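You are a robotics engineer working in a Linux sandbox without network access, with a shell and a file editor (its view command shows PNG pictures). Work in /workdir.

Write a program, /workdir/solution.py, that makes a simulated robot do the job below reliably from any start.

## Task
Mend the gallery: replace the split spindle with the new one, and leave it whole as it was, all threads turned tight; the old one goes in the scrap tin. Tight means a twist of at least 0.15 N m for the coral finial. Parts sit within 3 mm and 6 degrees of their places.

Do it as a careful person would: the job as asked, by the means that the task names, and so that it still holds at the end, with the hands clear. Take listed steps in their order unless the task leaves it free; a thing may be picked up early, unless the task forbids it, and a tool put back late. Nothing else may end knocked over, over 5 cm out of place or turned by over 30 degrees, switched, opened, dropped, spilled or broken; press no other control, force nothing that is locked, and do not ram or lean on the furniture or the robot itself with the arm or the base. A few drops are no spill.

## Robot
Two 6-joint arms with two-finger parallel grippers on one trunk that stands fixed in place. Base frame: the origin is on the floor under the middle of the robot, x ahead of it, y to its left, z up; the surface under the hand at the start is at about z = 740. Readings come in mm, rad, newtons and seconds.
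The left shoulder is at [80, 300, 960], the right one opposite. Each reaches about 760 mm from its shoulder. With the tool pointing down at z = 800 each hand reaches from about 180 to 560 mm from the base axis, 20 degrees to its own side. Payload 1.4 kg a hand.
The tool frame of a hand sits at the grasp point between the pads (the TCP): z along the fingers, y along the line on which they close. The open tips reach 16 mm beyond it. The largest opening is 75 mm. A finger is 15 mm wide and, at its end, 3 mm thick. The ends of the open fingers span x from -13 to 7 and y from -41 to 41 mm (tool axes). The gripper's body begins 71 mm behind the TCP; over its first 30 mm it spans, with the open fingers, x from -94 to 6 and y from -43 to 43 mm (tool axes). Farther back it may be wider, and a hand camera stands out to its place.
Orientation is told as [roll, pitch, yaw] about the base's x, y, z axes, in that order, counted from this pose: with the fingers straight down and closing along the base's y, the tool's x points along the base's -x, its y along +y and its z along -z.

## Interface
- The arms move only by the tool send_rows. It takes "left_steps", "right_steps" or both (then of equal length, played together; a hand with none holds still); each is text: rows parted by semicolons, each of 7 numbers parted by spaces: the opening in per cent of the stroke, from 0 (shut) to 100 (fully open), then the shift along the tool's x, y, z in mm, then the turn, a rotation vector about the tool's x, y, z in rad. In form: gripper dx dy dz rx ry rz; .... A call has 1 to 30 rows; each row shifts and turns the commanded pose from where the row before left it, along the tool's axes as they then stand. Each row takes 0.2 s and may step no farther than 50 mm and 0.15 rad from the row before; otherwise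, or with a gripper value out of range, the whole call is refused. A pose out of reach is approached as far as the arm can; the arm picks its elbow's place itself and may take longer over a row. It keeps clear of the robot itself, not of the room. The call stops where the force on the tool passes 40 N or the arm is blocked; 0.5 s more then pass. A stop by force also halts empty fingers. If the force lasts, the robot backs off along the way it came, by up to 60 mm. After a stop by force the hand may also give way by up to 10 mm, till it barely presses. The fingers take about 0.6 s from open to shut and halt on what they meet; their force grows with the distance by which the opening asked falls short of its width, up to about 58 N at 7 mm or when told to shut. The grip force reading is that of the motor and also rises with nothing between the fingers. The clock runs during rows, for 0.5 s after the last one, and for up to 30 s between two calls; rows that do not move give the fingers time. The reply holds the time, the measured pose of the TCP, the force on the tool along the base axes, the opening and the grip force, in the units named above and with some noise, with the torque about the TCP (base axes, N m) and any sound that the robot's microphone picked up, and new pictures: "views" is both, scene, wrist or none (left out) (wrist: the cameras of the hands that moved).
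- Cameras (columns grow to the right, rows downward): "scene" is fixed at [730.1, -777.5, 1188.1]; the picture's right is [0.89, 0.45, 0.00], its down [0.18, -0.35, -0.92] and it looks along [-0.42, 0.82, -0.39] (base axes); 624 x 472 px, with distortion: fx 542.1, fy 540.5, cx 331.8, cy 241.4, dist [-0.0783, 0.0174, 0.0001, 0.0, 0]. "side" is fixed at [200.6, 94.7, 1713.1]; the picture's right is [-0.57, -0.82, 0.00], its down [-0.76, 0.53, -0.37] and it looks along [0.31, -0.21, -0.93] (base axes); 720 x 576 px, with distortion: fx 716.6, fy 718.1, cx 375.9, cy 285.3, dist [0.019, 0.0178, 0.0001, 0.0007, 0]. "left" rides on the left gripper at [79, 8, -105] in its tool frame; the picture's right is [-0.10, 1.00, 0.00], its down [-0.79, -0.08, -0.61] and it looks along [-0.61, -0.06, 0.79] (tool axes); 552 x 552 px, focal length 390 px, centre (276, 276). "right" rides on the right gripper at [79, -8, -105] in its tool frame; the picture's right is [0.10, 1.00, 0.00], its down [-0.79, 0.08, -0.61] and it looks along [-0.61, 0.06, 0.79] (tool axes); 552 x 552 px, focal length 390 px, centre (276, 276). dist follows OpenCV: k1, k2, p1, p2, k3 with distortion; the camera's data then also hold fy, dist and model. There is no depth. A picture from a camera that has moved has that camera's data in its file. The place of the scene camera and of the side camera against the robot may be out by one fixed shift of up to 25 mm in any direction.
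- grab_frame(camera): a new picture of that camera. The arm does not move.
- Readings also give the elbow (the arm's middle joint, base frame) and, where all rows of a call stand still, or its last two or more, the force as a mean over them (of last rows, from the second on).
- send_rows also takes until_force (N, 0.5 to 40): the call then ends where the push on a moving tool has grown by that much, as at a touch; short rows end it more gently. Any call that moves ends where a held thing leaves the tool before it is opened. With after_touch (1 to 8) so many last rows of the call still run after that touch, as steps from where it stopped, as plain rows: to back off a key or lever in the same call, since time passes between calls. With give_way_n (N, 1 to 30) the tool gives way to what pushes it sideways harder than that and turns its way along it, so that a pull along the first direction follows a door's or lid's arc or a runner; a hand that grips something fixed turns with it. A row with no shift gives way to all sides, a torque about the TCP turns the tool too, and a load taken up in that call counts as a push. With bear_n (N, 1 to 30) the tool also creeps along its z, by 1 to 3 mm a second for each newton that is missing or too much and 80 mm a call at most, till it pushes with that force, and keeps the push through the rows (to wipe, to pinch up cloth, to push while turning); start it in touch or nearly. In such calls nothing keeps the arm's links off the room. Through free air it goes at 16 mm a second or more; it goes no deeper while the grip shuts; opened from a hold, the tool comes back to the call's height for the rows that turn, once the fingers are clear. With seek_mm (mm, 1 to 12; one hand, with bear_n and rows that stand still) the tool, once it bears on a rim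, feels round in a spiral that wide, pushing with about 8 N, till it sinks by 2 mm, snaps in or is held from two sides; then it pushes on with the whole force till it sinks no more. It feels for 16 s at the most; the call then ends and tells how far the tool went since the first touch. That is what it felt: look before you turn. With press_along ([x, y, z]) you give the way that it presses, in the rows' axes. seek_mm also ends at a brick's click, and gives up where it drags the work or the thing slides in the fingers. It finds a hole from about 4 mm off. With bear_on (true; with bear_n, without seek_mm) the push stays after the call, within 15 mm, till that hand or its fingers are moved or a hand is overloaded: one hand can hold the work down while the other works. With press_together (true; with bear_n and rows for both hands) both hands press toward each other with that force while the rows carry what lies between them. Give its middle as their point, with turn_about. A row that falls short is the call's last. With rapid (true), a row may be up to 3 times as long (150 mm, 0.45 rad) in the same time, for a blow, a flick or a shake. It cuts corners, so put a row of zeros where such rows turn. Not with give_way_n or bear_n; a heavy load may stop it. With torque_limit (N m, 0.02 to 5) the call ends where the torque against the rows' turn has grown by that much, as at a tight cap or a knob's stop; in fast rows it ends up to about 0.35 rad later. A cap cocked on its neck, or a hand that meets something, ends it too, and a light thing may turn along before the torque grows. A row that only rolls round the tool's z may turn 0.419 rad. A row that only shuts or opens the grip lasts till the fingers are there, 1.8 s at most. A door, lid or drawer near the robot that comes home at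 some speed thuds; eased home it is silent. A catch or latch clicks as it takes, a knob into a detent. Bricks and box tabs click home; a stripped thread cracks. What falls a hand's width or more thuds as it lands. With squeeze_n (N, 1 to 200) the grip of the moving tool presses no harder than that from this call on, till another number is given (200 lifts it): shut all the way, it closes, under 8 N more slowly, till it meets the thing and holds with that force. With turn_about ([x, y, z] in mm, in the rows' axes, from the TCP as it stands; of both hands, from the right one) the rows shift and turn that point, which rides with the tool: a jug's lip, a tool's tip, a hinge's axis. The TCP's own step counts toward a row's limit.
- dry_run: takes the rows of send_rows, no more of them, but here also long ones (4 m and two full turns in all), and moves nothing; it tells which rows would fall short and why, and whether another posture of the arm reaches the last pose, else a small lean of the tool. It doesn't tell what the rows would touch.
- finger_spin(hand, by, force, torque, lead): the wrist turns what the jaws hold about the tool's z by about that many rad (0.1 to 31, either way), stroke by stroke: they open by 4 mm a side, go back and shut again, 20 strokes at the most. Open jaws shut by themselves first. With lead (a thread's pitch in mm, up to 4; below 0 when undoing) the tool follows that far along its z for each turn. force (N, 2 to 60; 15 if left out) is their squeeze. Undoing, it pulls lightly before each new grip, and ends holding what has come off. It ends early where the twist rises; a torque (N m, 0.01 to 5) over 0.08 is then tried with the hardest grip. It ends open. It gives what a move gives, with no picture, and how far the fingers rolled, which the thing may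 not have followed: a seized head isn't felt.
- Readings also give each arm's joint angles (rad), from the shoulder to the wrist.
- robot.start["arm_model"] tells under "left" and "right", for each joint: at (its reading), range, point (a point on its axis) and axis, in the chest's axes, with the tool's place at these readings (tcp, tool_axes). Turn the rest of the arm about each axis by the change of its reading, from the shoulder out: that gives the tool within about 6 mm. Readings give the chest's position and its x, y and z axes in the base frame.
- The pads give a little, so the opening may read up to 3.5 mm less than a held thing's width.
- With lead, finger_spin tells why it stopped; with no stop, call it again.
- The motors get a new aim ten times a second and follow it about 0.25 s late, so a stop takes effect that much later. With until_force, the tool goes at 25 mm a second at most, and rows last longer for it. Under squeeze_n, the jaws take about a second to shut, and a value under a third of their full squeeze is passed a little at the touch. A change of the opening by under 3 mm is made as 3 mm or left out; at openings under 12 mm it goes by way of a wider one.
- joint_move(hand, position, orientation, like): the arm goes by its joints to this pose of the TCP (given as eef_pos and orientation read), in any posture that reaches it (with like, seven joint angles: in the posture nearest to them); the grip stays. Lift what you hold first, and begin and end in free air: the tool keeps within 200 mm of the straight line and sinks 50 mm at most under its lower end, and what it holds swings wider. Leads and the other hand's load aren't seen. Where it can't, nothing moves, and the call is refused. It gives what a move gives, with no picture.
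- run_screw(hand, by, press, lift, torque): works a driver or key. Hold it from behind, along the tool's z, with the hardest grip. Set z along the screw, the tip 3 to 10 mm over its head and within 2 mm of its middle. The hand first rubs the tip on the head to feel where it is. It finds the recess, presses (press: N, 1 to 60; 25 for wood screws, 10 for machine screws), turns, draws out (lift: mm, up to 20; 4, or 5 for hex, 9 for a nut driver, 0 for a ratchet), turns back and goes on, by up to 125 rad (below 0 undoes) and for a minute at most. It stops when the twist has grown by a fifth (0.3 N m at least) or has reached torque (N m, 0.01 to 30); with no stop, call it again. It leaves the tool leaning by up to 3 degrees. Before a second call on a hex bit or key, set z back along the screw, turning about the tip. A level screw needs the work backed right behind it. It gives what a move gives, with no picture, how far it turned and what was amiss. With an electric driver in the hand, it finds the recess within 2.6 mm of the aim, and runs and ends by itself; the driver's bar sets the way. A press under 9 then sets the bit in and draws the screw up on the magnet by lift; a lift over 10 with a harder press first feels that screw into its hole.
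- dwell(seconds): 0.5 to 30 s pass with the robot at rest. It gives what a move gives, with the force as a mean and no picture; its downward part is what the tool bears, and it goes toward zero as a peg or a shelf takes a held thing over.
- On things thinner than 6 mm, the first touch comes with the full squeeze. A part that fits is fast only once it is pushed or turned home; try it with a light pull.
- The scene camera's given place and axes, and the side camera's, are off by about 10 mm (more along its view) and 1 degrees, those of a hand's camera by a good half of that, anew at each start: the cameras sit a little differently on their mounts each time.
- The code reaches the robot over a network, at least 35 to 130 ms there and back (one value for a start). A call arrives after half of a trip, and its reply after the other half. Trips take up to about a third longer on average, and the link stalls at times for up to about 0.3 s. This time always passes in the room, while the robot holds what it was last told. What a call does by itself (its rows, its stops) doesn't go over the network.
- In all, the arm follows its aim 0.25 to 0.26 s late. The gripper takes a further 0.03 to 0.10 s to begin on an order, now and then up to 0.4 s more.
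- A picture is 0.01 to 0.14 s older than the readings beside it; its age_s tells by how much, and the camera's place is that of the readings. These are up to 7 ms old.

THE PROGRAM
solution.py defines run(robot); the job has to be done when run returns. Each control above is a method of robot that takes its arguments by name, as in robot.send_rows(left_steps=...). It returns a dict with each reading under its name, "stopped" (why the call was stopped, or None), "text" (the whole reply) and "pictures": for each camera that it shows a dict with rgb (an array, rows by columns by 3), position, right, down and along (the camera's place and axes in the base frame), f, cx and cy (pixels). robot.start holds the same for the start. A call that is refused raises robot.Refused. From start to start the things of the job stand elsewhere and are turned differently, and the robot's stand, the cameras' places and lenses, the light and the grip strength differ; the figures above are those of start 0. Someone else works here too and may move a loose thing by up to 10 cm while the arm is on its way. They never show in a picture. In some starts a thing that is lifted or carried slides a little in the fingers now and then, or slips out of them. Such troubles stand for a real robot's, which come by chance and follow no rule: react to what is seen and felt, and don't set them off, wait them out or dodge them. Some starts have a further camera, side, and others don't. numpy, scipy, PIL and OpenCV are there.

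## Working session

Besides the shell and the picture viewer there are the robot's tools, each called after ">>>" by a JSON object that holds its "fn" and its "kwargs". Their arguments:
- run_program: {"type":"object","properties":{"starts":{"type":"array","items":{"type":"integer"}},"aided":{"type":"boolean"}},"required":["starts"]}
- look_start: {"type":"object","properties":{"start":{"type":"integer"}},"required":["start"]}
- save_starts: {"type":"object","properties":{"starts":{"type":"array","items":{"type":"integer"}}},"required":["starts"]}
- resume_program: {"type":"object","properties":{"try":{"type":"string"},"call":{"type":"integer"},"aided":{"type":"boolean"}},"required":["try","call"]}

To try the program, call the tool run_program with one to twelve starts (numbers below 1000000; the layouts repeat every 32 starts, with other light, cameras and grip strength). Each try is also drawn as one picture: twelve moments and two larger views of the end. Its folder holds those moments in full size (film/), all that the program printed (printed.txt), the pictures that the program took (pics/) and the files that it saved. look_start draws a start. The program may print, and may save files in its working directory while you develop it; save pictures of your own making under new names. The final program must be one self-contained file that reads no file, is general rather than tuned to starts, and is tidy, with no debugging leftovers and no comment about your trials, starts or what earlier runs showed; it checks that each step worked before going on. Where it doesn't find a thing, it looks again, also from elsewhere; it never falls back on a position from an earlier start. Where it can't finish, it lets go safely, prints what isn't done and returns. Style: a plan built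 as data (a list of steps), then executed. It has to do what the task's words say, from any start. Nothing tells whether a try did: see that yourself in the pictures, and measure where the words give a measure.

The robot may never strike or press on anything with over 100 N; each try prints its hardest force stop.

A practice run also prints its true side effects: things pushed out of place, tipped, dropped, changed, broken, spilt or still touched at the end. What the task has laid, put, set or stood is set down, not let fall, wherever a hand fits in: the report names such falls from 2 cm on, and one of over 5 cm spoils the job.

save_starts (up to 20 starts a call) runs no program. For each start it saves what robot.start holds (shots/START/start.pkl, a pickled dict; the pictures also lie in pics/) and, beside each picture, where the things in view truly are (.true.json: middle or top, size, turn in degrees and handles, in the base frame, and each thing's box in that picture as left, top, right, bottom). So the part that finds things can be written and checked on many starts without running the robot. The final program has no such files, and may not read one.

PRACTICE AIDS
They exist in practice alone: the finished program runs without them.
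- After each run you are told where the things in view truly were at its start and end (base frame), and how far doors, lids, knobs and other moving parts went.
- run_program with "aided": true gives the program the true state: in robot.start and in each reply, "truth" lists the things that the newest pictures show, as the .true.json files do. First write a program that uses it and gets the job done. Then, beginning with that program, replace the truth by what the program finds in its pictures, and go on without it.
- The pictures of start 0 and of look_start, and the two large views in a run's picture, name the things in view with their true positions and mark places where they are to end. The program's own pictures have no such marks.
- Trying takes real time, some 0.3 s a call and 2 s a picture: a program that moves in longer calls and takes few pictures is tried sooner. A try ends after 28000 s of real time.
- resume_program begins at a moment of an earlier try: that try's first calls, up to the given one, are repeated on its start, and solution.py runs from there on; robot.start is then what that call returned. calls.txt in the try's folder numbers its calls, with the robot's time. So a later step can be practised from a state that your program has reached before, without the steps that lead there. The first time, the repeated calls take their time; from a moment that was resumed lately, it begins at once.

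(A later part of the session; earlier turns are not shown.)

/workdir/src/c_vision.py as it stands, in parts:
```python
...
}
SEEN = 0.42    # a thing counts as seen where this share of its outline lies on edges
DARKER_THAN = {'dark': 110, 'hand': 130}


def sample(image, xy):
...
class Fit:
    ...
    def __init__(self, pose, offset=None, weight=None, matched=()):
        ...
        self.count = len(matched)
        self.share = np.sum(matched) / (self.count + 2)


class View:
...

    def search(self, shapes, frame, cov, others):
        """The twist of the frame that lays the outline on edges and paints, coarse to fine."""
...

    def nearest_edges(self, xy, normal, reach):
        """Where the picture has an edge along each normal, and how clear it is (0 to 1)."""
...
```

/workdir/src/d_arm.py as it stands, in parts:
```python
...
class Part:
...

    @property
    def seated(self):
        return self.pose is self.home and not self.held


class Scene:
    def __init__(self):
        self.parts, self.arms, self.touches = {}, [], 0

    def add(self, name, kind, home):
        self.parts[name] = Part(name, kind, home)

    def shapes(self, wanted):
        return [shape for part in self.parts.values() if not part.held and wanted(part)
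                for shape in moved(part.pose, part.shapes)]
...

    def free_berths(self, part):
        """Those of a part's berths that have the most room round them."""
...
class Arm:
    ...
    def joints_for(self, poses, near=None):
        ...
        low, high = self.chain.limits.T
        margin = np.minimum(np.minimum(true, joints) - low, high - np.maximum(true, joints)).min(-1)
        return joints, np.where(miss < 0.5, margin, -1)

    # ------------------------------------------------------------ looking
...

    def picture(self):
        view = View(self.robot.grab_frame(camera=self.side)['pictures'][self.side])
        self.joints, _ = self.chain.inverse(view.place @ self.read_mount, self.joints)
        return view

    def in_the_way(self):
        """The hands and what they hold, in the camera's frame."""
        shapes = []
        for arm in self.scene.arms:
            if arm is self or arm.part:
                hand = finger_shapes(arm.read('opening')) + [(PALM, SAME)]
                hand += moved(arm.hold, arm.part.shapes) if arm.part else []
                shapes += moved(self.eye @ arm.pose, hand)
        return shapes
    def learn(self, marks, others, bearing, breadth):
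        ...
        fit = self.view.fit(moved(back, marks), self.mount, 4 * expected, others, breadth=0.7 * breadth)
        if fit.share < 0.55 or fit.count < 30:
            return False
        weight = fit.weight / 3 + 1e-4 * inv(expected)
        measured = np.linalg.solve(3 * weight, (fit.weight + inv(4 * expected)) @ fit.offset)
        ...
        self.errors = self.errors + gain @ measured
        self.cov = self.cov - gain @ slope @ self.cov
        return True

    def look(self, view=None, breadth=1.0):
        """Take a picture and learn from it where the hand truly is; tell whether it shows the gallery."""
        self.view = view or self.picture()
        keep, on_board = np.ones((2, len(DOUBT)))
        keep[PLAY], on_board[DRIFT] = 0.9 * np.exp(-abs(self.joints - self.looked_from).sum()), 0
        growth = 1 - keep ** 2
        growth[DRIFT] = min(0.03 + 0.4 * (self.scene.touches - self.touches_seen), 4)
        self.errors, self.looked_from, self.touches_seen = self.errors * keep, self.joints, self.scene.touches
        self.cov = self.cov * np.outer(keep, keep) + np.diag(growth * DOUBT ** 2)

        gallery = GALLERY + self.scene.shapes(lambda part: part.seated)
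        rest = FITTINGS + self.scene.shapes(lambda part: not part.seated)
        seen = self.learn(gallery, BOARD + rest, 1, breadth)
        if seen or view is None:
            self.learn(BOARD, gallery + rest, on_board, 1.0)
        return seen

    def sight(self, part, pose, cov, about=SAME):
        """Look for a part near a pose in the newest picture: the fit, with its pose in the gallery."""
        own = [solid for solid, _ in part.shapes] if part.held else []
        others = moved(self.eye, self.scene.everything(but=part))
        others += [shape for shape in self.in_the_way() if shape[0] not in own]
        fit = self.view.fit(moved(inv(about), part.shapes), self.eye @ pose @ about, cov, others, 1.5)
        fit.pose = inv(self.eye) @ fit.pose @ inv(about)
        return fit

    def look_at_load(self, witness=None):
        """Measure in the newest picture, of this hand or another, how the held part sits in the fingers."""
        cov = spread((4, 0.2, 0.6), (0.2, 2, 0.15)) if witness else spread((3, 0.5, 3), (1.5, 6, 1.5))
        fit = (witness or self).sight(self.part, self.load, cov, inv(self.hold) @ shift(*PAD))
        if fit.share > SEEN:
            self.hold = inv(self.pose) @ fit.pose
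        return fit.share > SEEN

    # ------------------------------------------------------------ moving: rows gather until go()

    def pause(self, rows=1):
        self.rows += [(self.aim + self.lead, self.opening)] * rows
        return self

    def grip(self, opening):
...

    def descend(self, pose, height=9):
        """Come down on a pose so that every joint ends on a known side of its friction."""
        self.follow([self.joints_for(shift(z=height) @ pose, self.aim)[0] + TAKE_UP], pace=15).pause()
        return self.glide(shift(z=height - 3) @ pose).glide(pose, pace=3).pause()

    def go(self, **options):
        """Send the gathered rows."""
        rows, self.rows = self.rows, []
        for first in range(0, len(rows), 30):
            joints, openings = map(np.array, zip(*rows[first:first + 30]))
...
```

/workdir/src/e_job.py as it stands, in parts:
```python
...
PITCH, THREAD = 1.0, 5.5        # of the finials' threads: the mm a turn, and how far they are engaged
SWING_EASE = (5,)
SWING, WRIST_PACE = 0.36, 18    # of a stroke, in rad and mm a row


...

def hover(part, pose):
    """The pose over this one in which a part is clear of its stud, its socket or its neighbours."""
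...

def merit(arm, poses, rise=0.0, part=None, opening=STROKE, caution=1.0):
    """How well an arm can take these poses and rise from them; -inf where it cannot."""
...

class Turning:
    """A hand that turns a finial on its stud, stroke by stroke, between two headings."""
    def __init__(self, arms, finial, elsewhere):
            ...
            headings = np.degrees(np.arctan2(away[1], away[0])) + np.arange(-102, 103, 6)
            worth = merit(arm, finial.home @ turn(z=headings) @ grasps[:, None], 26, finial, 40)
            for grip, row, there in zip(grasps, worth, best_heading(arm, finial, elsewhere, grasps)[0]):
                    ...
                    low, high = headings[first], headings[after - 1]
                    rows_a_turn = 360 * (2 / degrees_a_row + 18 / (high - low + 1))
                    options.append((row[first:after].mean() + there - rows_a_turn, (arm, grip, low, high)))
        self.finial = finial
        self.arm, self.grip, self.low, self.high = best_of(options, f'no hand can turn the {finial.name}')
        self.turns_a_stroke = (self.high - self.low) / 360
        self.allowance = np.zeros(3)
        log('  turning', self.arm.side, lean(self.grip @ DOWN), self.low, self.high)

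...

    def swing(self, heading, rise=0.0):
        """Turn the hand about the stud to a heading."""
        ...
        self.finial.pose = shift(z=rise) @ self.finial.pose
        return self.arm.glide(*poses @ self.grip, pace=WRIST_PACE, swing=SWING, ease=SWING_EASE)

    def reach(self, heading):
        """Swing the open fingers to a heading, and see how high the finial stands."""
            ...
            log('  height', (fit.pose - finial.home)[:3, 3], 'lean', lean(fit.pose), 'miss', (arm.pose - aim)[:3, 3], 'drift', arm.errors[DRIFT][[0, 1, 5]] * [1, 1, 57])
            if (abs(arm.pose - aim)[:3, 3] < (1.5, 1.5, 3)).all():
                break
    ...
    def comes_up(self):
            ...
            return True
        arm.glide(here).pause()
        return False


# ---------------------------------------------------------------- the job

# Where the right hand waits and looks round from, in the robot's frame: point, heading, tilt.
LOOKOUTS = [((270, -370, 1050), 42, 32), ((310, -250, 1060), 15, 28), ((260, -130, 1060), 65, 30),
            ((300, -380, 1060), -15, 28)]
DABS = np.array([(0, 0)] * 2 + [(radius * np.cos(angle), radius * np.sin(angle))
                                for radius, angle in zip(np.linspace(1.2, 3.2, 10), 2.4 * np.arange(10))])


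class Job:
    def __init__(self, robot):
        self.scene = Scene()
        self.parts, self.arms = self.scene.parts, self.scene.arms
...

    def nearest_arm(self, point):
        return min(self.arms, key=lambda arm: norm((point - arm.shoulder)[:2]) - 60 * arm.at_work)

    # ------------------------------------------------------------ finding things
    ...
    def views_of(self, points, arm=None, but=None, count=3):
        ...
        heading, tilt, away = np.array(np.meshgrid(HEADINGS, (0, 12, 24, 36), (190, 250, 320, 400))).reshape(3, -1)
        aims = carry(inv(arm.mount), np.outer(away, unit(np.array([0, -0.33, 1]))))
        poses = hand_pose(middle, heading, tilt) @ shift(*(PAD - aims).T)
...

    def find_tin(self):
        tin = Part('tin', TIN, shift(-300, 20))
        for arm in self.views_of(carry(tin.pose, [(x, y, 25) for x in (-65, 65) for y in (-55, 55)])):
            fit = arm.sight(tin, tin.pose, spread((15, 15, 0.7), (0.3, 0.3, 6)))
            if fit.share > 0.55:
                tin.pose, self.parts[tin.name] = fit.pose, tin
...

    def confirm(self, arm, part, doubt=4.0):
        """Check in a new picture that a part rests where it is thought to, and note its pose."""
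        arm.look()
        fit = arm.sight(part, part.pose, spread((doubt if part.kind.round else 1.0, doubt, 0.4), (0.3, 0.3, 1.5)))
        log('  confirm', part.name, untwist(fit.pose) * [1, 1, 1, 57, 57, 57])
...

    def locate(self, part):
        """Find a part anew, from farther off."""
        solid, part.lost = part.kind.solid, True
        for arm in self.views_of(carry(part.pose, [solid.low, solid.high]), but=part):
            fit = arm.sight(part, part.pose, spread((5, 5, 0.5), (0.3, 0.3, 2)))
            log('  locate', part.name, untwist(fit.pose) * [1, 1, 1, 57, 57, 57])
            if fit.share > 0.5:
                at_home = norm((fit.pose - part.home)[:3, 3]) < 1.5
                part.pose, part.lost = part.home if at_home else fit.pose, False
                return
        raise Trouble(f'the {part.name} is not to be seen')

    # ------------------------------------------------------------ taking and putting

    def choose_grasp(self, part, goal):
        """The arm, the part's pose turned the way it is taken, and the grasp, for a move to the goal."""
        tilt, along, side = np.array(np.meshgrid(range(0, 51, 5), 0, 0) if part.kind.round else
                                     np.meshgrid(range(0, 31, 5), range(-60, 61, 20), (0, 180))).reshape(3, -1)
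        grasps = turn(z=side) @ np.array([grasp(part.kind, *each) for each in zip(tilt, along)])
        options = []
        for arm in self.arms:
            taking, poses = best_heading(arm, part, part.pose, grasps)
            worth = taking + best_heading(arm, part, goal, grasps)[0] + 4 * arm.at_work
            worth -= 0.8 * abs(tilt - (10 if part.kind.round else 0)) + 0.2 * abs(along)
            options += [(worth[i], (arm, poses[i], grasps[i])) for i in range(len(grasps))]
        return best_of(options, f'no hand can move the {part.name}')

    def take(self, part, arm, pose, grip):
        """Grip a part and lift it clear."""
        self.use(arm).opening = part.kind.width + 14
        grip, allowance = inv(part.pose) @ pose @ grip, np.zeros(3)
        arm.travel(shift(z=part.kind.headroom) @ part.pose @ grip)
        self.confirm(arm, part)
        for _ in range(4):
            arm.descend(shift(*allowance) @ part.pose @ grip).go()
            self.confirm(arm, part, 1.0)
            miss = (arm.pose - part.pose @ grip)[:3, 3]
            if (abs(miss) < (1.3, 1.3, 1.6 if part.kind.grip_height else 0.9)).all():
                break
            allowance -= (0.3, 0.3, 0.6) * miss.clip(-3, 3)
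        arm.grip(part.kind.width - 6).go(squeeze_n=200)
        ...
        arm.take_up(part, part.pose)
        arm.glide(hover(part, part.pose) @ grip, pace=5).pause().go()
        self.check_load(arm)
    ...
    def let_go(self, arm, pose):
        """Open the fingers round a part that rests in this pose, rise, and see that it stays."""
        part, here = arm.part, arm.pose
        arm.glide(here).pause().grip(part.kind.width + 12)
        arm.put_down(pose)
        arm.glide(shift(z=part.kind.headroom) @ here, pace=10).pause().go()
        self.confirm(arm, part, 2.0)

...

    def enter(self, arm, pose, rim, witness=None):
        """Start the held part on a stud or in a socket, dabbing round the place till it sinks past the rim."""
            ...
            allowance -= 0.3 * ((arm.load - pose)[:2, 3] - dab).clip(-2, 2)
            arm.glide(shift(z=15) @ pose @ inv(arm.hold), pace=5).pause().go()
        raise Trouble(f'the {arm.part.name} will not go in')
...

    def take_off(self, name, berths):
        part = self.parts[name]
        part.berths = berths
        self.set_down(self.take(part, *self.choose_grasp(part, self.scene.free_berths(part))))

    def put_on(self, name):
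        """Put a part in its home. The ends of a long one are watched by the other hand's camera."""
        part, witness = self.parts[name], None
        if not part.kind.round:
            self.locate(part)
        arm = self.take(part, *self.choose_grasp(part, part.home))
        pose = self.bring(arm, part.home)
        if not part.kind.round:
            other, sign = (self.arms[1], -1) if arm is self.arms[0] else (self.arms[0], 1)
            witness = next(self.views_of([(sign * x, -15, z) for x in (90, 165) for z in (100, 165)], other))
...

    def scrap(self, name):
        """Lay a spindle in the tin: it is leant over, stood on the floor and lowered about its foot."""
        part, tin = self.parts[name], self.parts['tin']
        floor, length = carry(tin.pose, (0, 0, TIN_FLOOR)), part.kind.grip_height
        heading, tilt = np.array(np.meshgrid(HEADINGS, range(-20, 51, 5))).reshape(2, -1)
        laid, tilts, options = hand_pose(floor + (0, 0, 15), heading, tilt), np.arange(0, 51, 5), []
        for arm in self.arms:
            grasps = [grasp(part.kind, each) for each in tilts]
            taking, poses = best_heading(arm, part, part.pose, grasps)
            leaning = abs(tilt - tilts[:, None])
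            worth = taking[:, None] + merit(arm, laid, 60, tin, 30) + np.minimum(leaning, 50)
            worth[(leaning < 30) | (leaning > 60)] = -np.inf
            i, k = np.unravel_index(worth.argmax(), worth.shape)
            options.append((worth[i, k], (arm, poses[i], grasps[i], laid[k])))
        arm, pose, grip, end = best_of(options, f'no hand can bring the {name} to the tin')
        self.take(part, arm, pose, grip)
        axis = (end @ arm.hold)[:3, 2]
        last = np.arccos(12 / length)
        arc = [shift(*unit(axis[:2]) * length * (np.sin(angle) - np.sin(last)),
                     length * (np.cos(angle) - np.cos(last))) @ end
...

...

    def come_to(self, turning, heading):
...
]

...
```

```bash
cd /workdir && cp -r src tmp/src_v2 && cd dev && python3 - <<'E'
from ed import *
# ---------------- vision
cut('c','    def search(self','    def nearest_edges','''    def support(self, xy, normal, paint, behind, blur):
        """For each row of outline pixels: how well it lies on edges, with the right paint inside."""
        xy = np.float32(xy)
        doubled = np.float32(np.c_[normal[:, 0] ** 2 - normal[:, 1] ** 2, 2 * normal.prod(1)])
        score = (sample(self.map('edge', blur), xy) * doubled).sum(2) * blur ** 0.5
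        for name in set(paint):
            own, painted = paint == name, self.map(name, blur / 2)
            across = np.float32(normal[own] * (1.5 + blur / 2))
            score[:, own] += sample(painted, xy[:, own] - across)
            score[:, own] -= sample(painted, xy[:, own] + across) * (behind[own] != name)
        return score

    def scan(self, shapes, poses):
        """How well the picture bears out the shapes in each of many poses that are turned alike."""
        points, *sides = self.outline(shapes, poses[np.argmax(unit(poses[:, :3, 3]) @ GAZE)], [], 4)
        if not len(points):
            return np.zeros(len(poses))
        seen = carry(poses, points)
        return (self.support(self.pixels(seen), *sides, 3) * self.shows(seen)).mean(1)

    def search(self, shapes, frame, cov, others):
        """The twist of the frame that lays the outline on edges and paints, coarse to fine."""
        random = np.random.default_rng(0)
        outline = self.outline(shapes, frame, others)
        if len(outline[0]) < 8:
            return np.zeros(6)
        some = random.permutation(len(outline[0]))[:300]
        points, *sides = (column[some] for column in outline)
        root = np.linalg.cholesky(cov)
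        flow = (self.flow(frame, points) @ root).reshape(-1, 2, 6)
        power, modes = np.linalg.eigh(np.einsum('nij,nik->jk', flow, flow) / len(flow))
        reach = np.sqrt(np.maximum(power, 1e-9))
        best, step, tries = np.zeros((1, 6)), np.full(6, 1.2), 1500
        for blur in (8, 4, 4, 2, 2, 1, 1):
            if blur > max(1, reach.max() / 2):
                continue
            offspring = best[random.integers(len(best), size=tries)]
            best = np.vstack([best, offspring + random.normal(size=(tries, 6)) * step @ modes.T])
            xy = (best @ flow.reshape(-1, 6).T).reshape(len(best), -1, 2) + self.pixels(carry(frame, points))
            best = best[np.argsort(0.004 * (best ** 2).sum(1) - self.support(xy, *sides, blur).mean(1))[:25]]
            step, tries = np.minimum(0.7, blur / 2 / reach), 600
        return root @ best[0]

''')
sub('c',"DARKER_THAN = {'dark': 110, 'hand': 130}\n","")
sub('c',"SEEN = 0.42 ","DARKER_THAN = {'dark': 110, 'hand': 130}\nGAZE = unit(np.array([0, -0.33, 1]))    # the middle of what the hand leaves free of a picture\nSEEN = 0.42 ")
# ---------------- things
sub('b',"""    @property
    def headroom(self):""","""    @property
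    def middle(self):
        return (self.solid.low + self.solid.high) / 2

    @property
    def stances(self):
        \"\"\"The ways to rest on a level surface, with the middle over the origin.\"\"\"
        if not self.round:
            return turn(z=np.arange(-60, 61, 3))
        lying = shift(z=self.width / 2) @ turn(z=np.arange(0, 360, 10)) @ turn(y=90) @ shift(*-self.middle)
        return [SAME, *lying] if self.solid.high[2] > self.width else [SAME]

    @property
    def headroom(self):""")
# ---------------- arm
sub('d',"""        return self.pose is self.home and not self.held
""","""        return self.pose is self.home and not self.held

    @property
    def lying(self):
        return lean(self.pose) > 30

    def over_home(self, pose):
        return norm((pose - self.home)[:2, 3]) < 8 and lean(pose) < 30
""")
sub('d',"""    def free_berths(self""","""    def ground(self, xs, ys, but=None):
        \"\"\"The highest points of the scene at these places.\"\"\"
        sky = np.array([0, 0, 20000])
        rays = unit(np.c_[xs, ys, np.zeros_like(xs)] - sky)
        depth, _ = cast(moved(shift(*-sky), self.everything(but) + SURROUNDS), rays)
        return sky + rays * np.minimum(depth, 20100)[:, None]

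    def free_berths(self""")
sub('d',"""        margin = np.minimum(np.minimum(true, joints) - low, high - np.maximum(true, joints)).min(-1)
        return joints, np.where(miss < 0.5, margin, -1)""","""        margin = np.minimum(np.minimum(true, joints) - low, high - np.maximum(true, joints))
        margin[..., 2] = 0.6 * (margin[..., 2] - 0.2)    # a nearly straight arm is unsteady
        return joints, np.where(miss < 0.5, margin.min(-1), -1)""")
cut('d','    def picture(self','    def in_the_way','''    def picture(self):
        """A picture of the hand's camera, taken with the arm at rest."""
        for _ in range(3):
            view = View(self.robot.grab_frame(camera=self.side)['pictures'][self.side])
            before, now = self.chain.forward(self.joints), view.place @ self.read_mount
            self.joints, _ = self.chain.inverse(now, self.joints)
            if norm((now - before)[:3, 3]) < 0.6:
                break
            log('  moving', norm((now - before)[:3, 3]))
            self.take_readings(self.robot.dwell(seconds=0.5))
        return view

''')
sub('d',"""        if fit.share < 0.55 or fit.count < 30:
            return False
""","""        if not fit.sure:
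            return fit
""")
sub('d',"""        self.cov = self.cov - gain @ slope @ self.cov
        return True
""","""        self.cov = self.cov - gain @ slope @ self.cov
        return fit
""")
sub('c',"""        self.share = np.sum(matched) / (self.count + 2)
""","""        self.share = np.sum(matched) / (self.count + 2)
        self.sure = self.share > 0.55 and self.count >= 30
""")
cut('d','    def look(self','    def look_at_load','''    def look(self, view=None, breadth=1.0):
        """Take a picture and learn from it where the hand truly is; tell whether it shows the gallery."""
        self.view = view or self.picture()
        keep, on_board = np.ones((2, len(DOUBT)))
        keep[PLAY], on_board[DRIFT] = 0.9 * np.exp(-abs(self.joints - self.looked_from).sum()), 0
        growth = 1 - keep ** 2
        growth[DRIFT] = min(0.03 + 0.4 * (self.scene.touches - self.touches_seen), 4)
        self.errors, self.looked_from, self.touches_seen = self.errors * keep, self.joints, self.scene.touches
        self.cov = self.cov * np.outer(keep, keep)

        gallery = GALLERY + self.scene.shapes(lambda part: part.seated and not part.lost)
        rest = FITTINGS + self.scene.shapes(lambda part: not part.seated or part.lost)
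        for _ in range(1 if view else 2):
            self.cov = self.cov + np.diag(growth * DOUBT ** 2)
            fits = [self.learn(gallery, BOARD + rest, 1, breadth)]
            if fits[0].sure or not view:
                fits.append(self.learn(BOARD, gallery + rest, on_board, 1.0))
            if next((fit.sure for fit in fits if fit.sure or fit.count > 100), True):
                break
            growth[PLAY] = growth[DRIFT] = 16
        return fits[0].sure

    def sight(self, part, pose, cov, about=None):
        """Look for a part near a pose in the newest picture: the fit, with its pose in the gallery."""
        about = inv(pose) @ shift(*carry(pose, part.kind.middle)) if about is None else about
        own = [solid for solid, _ in part.shapes] if part.held else []
        others = moved(self.eye, self.scene.everything(but=part))
        others += [shape for shape in self.in_the_way() if shape[0] not in own]
        fit = self.view.fit(moved(inv(about), part.shapes), self.eye @ pose @ about, cov, others, 1.5)
        fit.pose = inv(self.eye) @ fit.pose @ inv(about)
        return fit

    def sightings(self, part):
        """Fits of a part wherever the newest picture suggests that it rests."""
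        places = self.scene.ground(*np.mgrid[-520:521:5, -290:116:5].reshape(2, -1), but=part)
        places = shift(*places[self.view.shows(carry(self.eye, places))].T)
        others, balls = self.scene.everything(but=part), part_balls(part, SAME)
        guesses = []
        for stance in part.kind.stances:
            poses = (places @ stance)[clearance(others, places @ stance, balls, 0) > -4]
            scores = self.view.scan(part.shapes, self.eye @ poses) if len(poses) else np.zeros(0)
            for _ in range(min(4, len(poses))):
                guesses.append((scores.max(), poses[scores.argmax()]))
                scores[norm((poses - guesses[-1][1])[:, :3, 3], axis=1) < 15] = -1
        fits = [self.sight(part, pose, spread((4, 4, 0.7), (5, 5, 5) if lean(pose) > 30 else (0.3, 0.3, 2)))
                for _, pose in sorted(guesses, key=lambda guess: -guess[0])[:12]]
        return [fit for fit in fits if clearance(others, fit.pose[None], balls, 0) > -4]

''')
cut('d','    def descend(self','    def go(self','''    def descend(self, pose, height=9):
        """Come down on a pose so that every joint ends on a known side of its friction."""
        self.follow([self.joints_for(shift(z=height) @ pose, self.aim)[0] + TAKE_UP], pace=15, ease=[4])
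        return self.glide(shift(z=height - 5) @ pose, pose, pace=5, ease=[5])

    def rise(self, height, pace=10):
        return self.glide(shift(z=height) @ self.pose, pace=pace, ease=[4])

''')
# ---------------- job
sub('e',"SWING_EASE = (5,)\nSWING, WRIST_PACE = 0.36, 18    # of a stroke, in rad and mm a row\n","SWING, WRIST_PACE = 0.36, 24    # of a stroke, in rad and mm a row\nTIGHT = 0.27                    # N m as read; the joints' friction takes up to 0.1 of that\n")
sub('e',"ease=SWING_EASE)","ease=(5, 2))")
cut('e','def hover(','def merit(','''def grasps_for(part):
    """The grasps to choose from, and how awkward each of them is."""
    if part.lying:
        tilt, side = np.r_[-120:-29:5, 30:121:5], 0
        along = np.sign(tilt) * (part.kind.width / 2 - 13.5)
    elif part.kind.round:
        tilt, along, side = np.arange(0, 51, 5), np.zeros(11), 0
    else:
        tilt, along, side = np.reshape(np.meshgrid(range(0, 31, 5), range(-60, 61, 20), (0, 180)), (3, -1))
    return (turn(z=side) @ np.array([grasp(part.kind, *each) for each in zip(tilt, along)]),
            0.8 * abs(tilt - (10 if part.kind.round else 0)) + 0.2 * abs(along))


def hover(part, pose):
    """The pose over this one in which a part is clear of its stud, its socket or its neighbours."""
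    return shift(z=max(part.kind.entry + 14 - pose[2, 3], 25) if part.over_home(pose) else 25) @ pose


''')
sub('e',"grasps[:, None], 26, finial, 40)","grasps[:, None], 16, finial, 40)")
sub('e',"rows_a_turn = 360 * (2 / degrees_a_row + 18 / (high - low + 1))","rows_a_turn = 360 * (2 / degrees_a_row + 26 / (high - low + 1))")
sub('e',"+ there - rows_a_turn,","+ there - rows_a_turn / 2,")
sub('e',"""        self.turns_a_stroke = (self.high - self.low) / 360
        self.allowance = np.zeros(3)
""","""        self.middle, self.turns_a_stroke = (self.low + self.high) / 2, (self.high - self.low) / 360
""")
cut('e','    def swing(self','    def reach(self','''    def swing(self, heading, rise=0.0, ease=(5, 2)):
        """Turn the hand about the stud to a heading."""
        hand = self.arm.pose_at(self.arm.aim) @ inv(self.grip)
        now = (np.degrees(np.arctan2(hand[1, 0], hand[0, 0])) - self.middle + 180) % 360 + self.middle - 180
        poses = shift(z=np.linspace(0, rise, 16)) @ self.finial.pose @ turn(z=np.linspace(now, heading, 16))
        self.finial.pose = shift(z=rise) @ self.finial.pose
        return self.arm.glide(*poses @ self.grip, pace=WRIST_PACE, swing=SWING, ease=ease)

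''')
sub('e',"< (1.5, 1.5, 3)).all()","< (2.5, 2.5, 3)).all()")
sub('e',"""        arm.glide(here).pause()
        return False
""","""        arm.glide(here).pause()
        return False

    def tighten(self):
        \"\"\"Turn on in small steps with a firm grip, till the twist is read twice in a row.\"\"\"
        for _ in range(6):
            self.reach(self.high)
            self.arm.grip(0).go(squeeze_n=45)
            twists = [0]
            for heading in np.arange(self.high - 5, self.low, -5):
                self.swing(heading, ease=[2]).go()
                twists.append(self.arm.read('ft_torque')[2])
                if min(twists[-2:]) > TIGHT:
                    return
        raise Trouble(f'the {self.finial.name} does not get tight')
""")
sub('e',"aims = carry(inv(arm.mount), np.outer(away, unit(np.array([0, -0.33, 1]))))","aims = carry(inv(arm.mount), np.outer(away, GAZE))")
sub('e',"""        return min(self.arms, key=lambda arm: norm((point - arm.shoulder)[:2]) - 60 * arm.at_work)
""","""        return self.busy_arm or min(self.arms, key=lambda arm: norm((point - arm.shoulder)[:2]) - 60 * arm.at_work)
""")
sub('e',"""    def nearest_arm(self""","""    @property
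    def busy_arm(self):
        return next((arm for arm in self.arms if arm.part), None)

    def nearest_arm(self""")
cut('e','    def find_tin(self','    def confirm(','''    def find_tin(self):
        self.scene.add('tin', TIN, shift(-300, 20))
        self.locate(self.parts['tin'])

''')
sub('e',"spread((doubt if part.kind.round else 1.0, doubt, 0.4), (0.3, 0.3, 1.5))","spread((doubt if part.kind.round else 1.0, doubt, 0.4), (0.5, 0.5, 1.5))")
cut('e','    def locate(self','    def take(self','''    def locate(self, part):
        """Find a part anew: where it was, then round that place, then all over the board."""
        part.lost, middle = True, carry(part.pose, part.kind.middle)
        squares = sorted(((x, y) for x in range(-330, 331, 165) for y in (-170, -10)),
                         key=lambda square: norm(square - middle[:2]))
        xs, ys = np.mgrid[-90:91:90, -90:91:90].reshape(2, -1)
        areas = [carry(part.pose, [part.kind.solid.low, part.kind.solid.high])]
        areas += [self.scene.ground(x + xs, np.minimum(y + ys, 100), part) for x, y in [middle[:2]] + squares]
        for area in areas:
            for arm in self.views_of(area, but=part, count=2):
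                fit = arm.sight(part, part.pose, spread((5, 5, 0.5), (1.5, 1.5, 2) if part.kind.round else (0.3, 0.3, 2)))
                if not fit.sure:
                    fit = max((fit for fit in arm.sightings(part) if fit.sure and fit.share > 0.65),
                              key=lambda fit: fit.share, default=fit)
                log('  locate', part.name, untwist(fit.pose) * [1, 1, 1, 57, 57, 57], fit.share)
                if fit.sure:
                    at_home = norm((fit.pose - part.home)[:3, 3]) < 1.5 and part.kind is not TIN
                    part.pose, part.lost = part.home if at_home else fit.pose, False
                    return
        raise Trouble(f'the {part.name} is not to be seen')

    def part(self, name):
        """The part of this name, found again if it has been lost."""
        if self.parts[name].lost:
            self.locate(self.parts[name])
        return self.parts[name]

    # ------------------------------------------------------------ taking and putting

    def fetch(self, part, goal):
        """Take a part with the arm and the grasp that serve best for a move to the goal."""
        if part.held:
            return self.busy_arm
        grasps, awkward = grasps_for(part)
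        options = []
        for arm in self.arms:
            taking, poses = best_heading(arm, part, part.pose, grasps)
            worth = taking + best_heading(arm, part, goal, grasps)[0] + 4 * arm.at_work - awkward
            options += [(worth[i], (arm, poses[i], grasps[i])) for i in range(len(grasps))]
        return self.take(part, *best_of(options, f'no hand can move the {part.name}'))

''')
sub('e',"arm.glide(hover(part, part.pose) @ grip, pace=5).pause().go()","arm.glide(hover(part, part.pose) @ grip, pace=6, ease=[4]).go()")
sub('e',"""        part, here = arm.part, arm.pose
        arm.glide(here).pause().grip(part.kind.width + 12)
        arm.put_down(pose)
        arm.glide(shift(z=part.kind.headroom) @ here, pace=10).pause().go()
""","""        part = arm.part
        arm.glide(arm.pose).pause().grip(part.kind.width + 12)
        arm.put_down(pose)
        arm.rise(part.kind.headroom).go()
""")
sub('e',"arm.glide(shift(z=15) @ pose @ inv(arm.hold), pace=5).pause().go()","arm.glide(shift(z=15) @ pose @ inv(arm.hold), pace=6, ease=[4]).go()")
cut('e','    def take_off(self','        pose = self.bring(arm, part.home)','''    def take_off(self, name, berths):
        part = self.part(name)
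        part.berths = berths
        self.set_down(self.fetch(part, self.scene.free_berths(part)))

    def put_on(self, name):
        """Put a part in its home. The ends of a long one are watched by the other hand's camera."""
        part, witness = self.part(name), None
        if part.seated:
            return
        if not part.kind.round and not part.held:
            self.locate(part)
        arm = self.fetch(part, part.home)
''')
cut('e','    def scrap(self','    # ------------------------------------------------------------ the steps for the finials','''    def scrap(self, name):
        tin, part = self.part('tin'), self.part(name)
        if not part.held and not self.in_tin(part):
            grasps, options = grasps_for(part)[0], []
            for arm in self.arms:
                taking, poses = best_heading(arm, part, part.pose, grasps)
                worth = taking + best_laying(arm, carry(tin.pose, (0, 0, TIN_FLOOR)), grasps, tin)[0]
                options += [(worth[i], (arm, poses[i], grasps[i])) for i in range(len(grasps))]
            self.take(part, *best_of(options, f'no hand can bring the {name} to the tin'))
        if part.held:
            self.lay_down(self.busy_arm, carry(tin.pose, (0, 0, TIN_FLOOR)), tin)
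            self.locate(part)
        if not self.in_tin(part):
            raise Trouble(f'the {name} is not in the tin')

    def in_tin(self, part):
        return TIN.solid.gap(carry(inv(self.parts['tin'].pose) @ part.pose, part.kind.middle)) < 0

''')
sub('e',"""    def enter(self, arm""","""    def lay_down(self, arm, floor, tin=None):
        \"\"\"Lay the held spindle down: it is leant over, stood on the floor and lowered about its foot.\"\"\"
        part, length = arm.part, arm.part.kind.grip_height
        end = best_of(zip(*best_laying(arm, floor, inv(arm.hold)[None], tin, 0.5)),
                      f'the hand cannot lay the {part.name} there')
        axis, last = (end @ arm.hold)[:3, 2], np.arccos(12 / length)
        arc = [shift(*unit(axis[:2]) * length * (np.sin(angle) - np.sin(last)),
                     length * (np.cos(angle) - np.cos(last))) @ end
               for angle in np.linspace(min(np.arccos(axis[2]), last), last, 8)]
        arm.travel(shift(z=38) @ arc[0])
        self.check_load(arm)
        if tin:
            self.confirm(arm, tin)
        arm.glide(arc[0], pace=8, ease=[5]).go()
        arm.grip(0).glide(*arc, pace=3).go(squeeze_n=9)
        bearing = np.degrees(np.arctan2(axis[1], axis[0]))
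        arm.put_down(shift(*floor) @ shift(z=part.kind.width / 2) @ turn(z=bearing) @ turn(y=90) @ shift(z=-length))
        arm.grip(part.kind.width + 14).rise(60, 15).go(squeeze_n=200)

    def enter(self, arm""")
sub('e',"""class Turning:""","""def best_laying(arm, floor, grasps, tin, caution=1.0):
    \"\"\"For each grasp of a spindle: the best merit of a pose that holds it leaning on a floor, and that pose.\"\"\"
    poses = hand_pose(np.add(floor, (0, 0, 15)), *np.reshape(np.meshgrid(HEADINGS, range(-20, 51, 5)), (2, -1)))
    leaning = lean(poses @ inv(grasps)[:, None])
    worth = merit(arm, poses, 60, tin, 30, caution) + np.minimum(leaning, 50) + leaning / 10
    worth[(leaning < 29 * caution) | (leaning > 91)] = -np.inf
    return worth.max(1), poses[worth.argmax(1)]


class Turning:""")
cut('e','    def come_to(self','ASIDE = ','''    def come_to(self, turning):
        """Bring the open fingers round a finial that stands on its stud."""
        arm, finial = self.use(turning.arm), turning.finial
        finial.pose, arm.opening = shift(z=turning.height) @ finial.home, FINIAL.width + 14
        aim = finial.pose @ turn(z=turning.middle) @ turning.grip
        arm.travel(shift(z=FINIAL.headroom) @ aim)
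        self.confirm(arm, finial, 1.0)
        finial.pose = shift(z=turning.height) @ finial.home
        arm.descend(aim)

    def unscrew(self, name, berths):
        finial = self.part(name)
        if finial.held or not finial.over_home(finial.pose):
            return self.take_off(name, berths)
        finial.berths = berths
        turning = Turning(self.arms, finial, self.scene.free_berths(finial))
        arm = turning.arm
        self.come_to(turning)
        for turned in np.arange(0, 10, turning.turns_a_stroke):
            turning.reach(turning.low)
            arm.grip(FINIAL.width - 6)
            turning.swing(turning.high, PITCH * turning.turns_a_stroke).go(rapid=True, squeeze_n=200)
            if max(turning.height, PITCH * turned) > THREAD - 0.3 and turning.comes_up():
                break
        else:
            raise Trouble(f'the {name} does not come off')
        finial.pose = shift(z=THREAD) @ finial.home
        arm.take_up(finial, arm.pose @ inv(turning.grip))
        arm.rise(14, 6).go()
        self.check_load(arm)
        self.set_down(arm)

    def screw_on(self, name):
        """Start a finial on its stud, run it down with a light grip, and tighten it."""
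        finial = self.part(name)
        if finial.held or not finial.over_home(finial.pose):
            arm = self.fetch(finial, finial.home)
            self.enter(arm, self.bring(arm, finial.home), STUD_TOP)
            self.let_go(arm, shift(z=THREAD) @ finial.home)
        turning = Turning(self.arms, finial, finial.home)
        arm, turns_to_spare = turning.arm, 1.1
        self.come_to(turning)
        for _ in np.arange(0, turning.height / PITCH + 4, turning.turns_a_stroke):
            turning.reach(turning.high)
            turns_to_spare -= turning.turns_a_stroke * (turning.height < 0.6)
            arm.grip(0)
            turning.swing(turning.low, -min(turning.height, PITCH * turning.turns_a_stroke)).go(rapid=True, squeeze_n=12)
            if turns_to_spare < 0:
                break
        turning.tighten()
        arm.grip(FINIAL.width + 14).go(squeeze_n=200)
        turning.reach(turning.middle)
        arm.rise(FINIAL.headroom).go()
        if turning.height > 2:
            raise Trouble(f'the {name} is tight but stands proud')

    def clear_away(self):
        self.use(None)

    # ------------------------------------------------------------ after a step has failed

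    def recover(self):
        """Take stock of what the hands hold, and bring them up into free air."""
        for arm in self.arms:
            arm.start_afresh(arm.chain.inverse(arm.told, arm.joints)[0])
            arm.take_readings(arm.robot.dwell(seconds=0.5))
            part = arm.part
            if part and not arm.grips(part):
                x, y = arm.load[:2, 3]
                carried_off = norm((x, y) - part.pose[:2, 3]) > 30
                part.lost = True
                arm.put_down(shift(*self.scene.ground([x], [y], part)[0]) if carried_off else part.pose)
            if arm.part:
                arm.rise((hover(part, arm.load) - arm.load)[2, 3], 6).go(squeeze_n=200)
            elif arm.at_work:
                arm.grip(max(arm.read('opening'), part.kind.width + 12 if part else 39)).go(squeeze_n=200)
                if clearance(arm.obstacles(), arm.pose[None], finger_balls(arm.opening)) < 15:
                    arm.rise(40).go()

    def give_up(self):
        """Put down what a hand still holds, and take the hands away."""
        arm = self.busy_arm
        if arm and arm.part.berths:
            self.set_down(arm)
        elif arm:
            self.lay_down(arm, (0, -55, BASE_TOP))


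''')
cut('e','def run(robot)',None,'''def attempt(robot, job, action, *details):
    """Do a step, again if it goes wrong, and tell whether it has worked."""
    for number in range(ATTEMPTS):
        try:
            if number or action == 'give_up':
                job.recover()
            getattr(job, action)(*details)
            return True
        except (Trouble, robot.Refused) as trouble:
            log('TROUBLE', trouble, [x.name for x in __import__('traceback').extract_tb(trouble.__traceback__)])
            print(f'{words(action, *details)}: {trouble}')
    return False


def words(action, name='', *_):
    return f"{action.replace('_', ' ')} {name}".strip()


def run(robot):
    job = Job(robot)
    for number, step in enumerate(PLAN):
        if not attempt(robot, job, *step):
            print('Not done:', '; '.join(words(*step) for step in PLAN[number:]))
            for step in WAY_OUT:
                attempt(robot, job, *step)
            return
    print('The gallery is mended.')
''')
sub('e',"""    ('clear_away',),
]
""","""    ('clear_away',),
]
WAY_OUT = [('give_up',), ('clear_away',)]
ATTEMPTS = 4
""")
E
grep -n "TIN" ../src/*.py | head -20
```

```text
../src/b_things.py:54:TIN = Kind(box((-65, 65), (-55, 55), (0, 25), 'steel'))
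../src/b_things.py:55:TIN_FLOOR = 4
../src/b_things.py:68:FITTINGS = ([(box((-148.5, 148.5), (-86, 16), (0, 20), 'oak'), SAME)]
../src/d_arm.py:35:        return GALLERY + BOARD + FITTINGS + self.shapes(lambda part: part is not but)
../src/d_arm.py:249:        rest = FITTINGS + self.scene.shapes(lambda part: not part.seated or part.lost)
../src/e_job.py:288:        self.scene.add('tin', TIN, shift(-300, 20))
../src/e_job.py:318:                    at_home = norm((fit.pose - part.home)[:3, 3]) < 1.5 and part.kind is not TIN
../src/e_job.py:476:                worth = taking + best_laying(arm, carry(tin.pose, (0, 0, TIN_FLOOR)), grasps, tin)[0]
../src/e_job.py:480:            self.lay_down(self.busy_arm, carry(tin.pose, (0, 0, TIN_FLOOR)), tin)
../src/e_job.py:486:        return TIN.solid.gap(carry(inv(self.parts['tin'].pose) @ part.pose, part.kind.middle)) < 0
```

```bash
cd /workdir && grep -n "steel 1\|===== 1[0-2]" runs/010_start*/log.txt | cut -c1-140 | head -12
```

```text
runs/010_start104/log.txt:391:[152 364s 740r]   fit v43 steel 1 share 0.80 n 278 off [-0.18 -0.13 -1.9   0.56  0.35  0.26]
runs/010_start104/log.txt:392:[152 364s 740r] ===== 10 scrap ['split spindle'] real 740
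runs/010_start104/log.txt:444:[168 393s 791r] ===== 11 put_on ['new spindle'] real 791
runs/010_start104/log.txt:532:[192 440s 867r] ===== 12 put_on ['rail'] real 867
runs/010_start96/log.txt:285:[157 368s 751r]   fit v43 steel 1 share 0.80 n 278 off [-0.23  2.14 -2.11  0.21  0.23  0.29]
runs/010_start96/log.txt:286:[157 368s 751r] ===== 10 scrap ['split spindle'] real 751
runs/010_start96/log.txt:315:[174 399s 797r] ===== 11 put_on ['new spindle'] real 797
runs/010_start96/log.txt:448:[221 502s 1011r] ===== 12 put_on ['rail'] real 1011
```

```bash
cd /workdir && sed -n 392,444p runs/010_start104/log.txt | grep -o "fit v[0-9]*" | uniq | tr '\n' ' '; python3 ov.py 010_start104 "[43,48,49,50]" 4 450
```

```text
fit v44 fit v45 fit v46 fit v47 fit v49 
```

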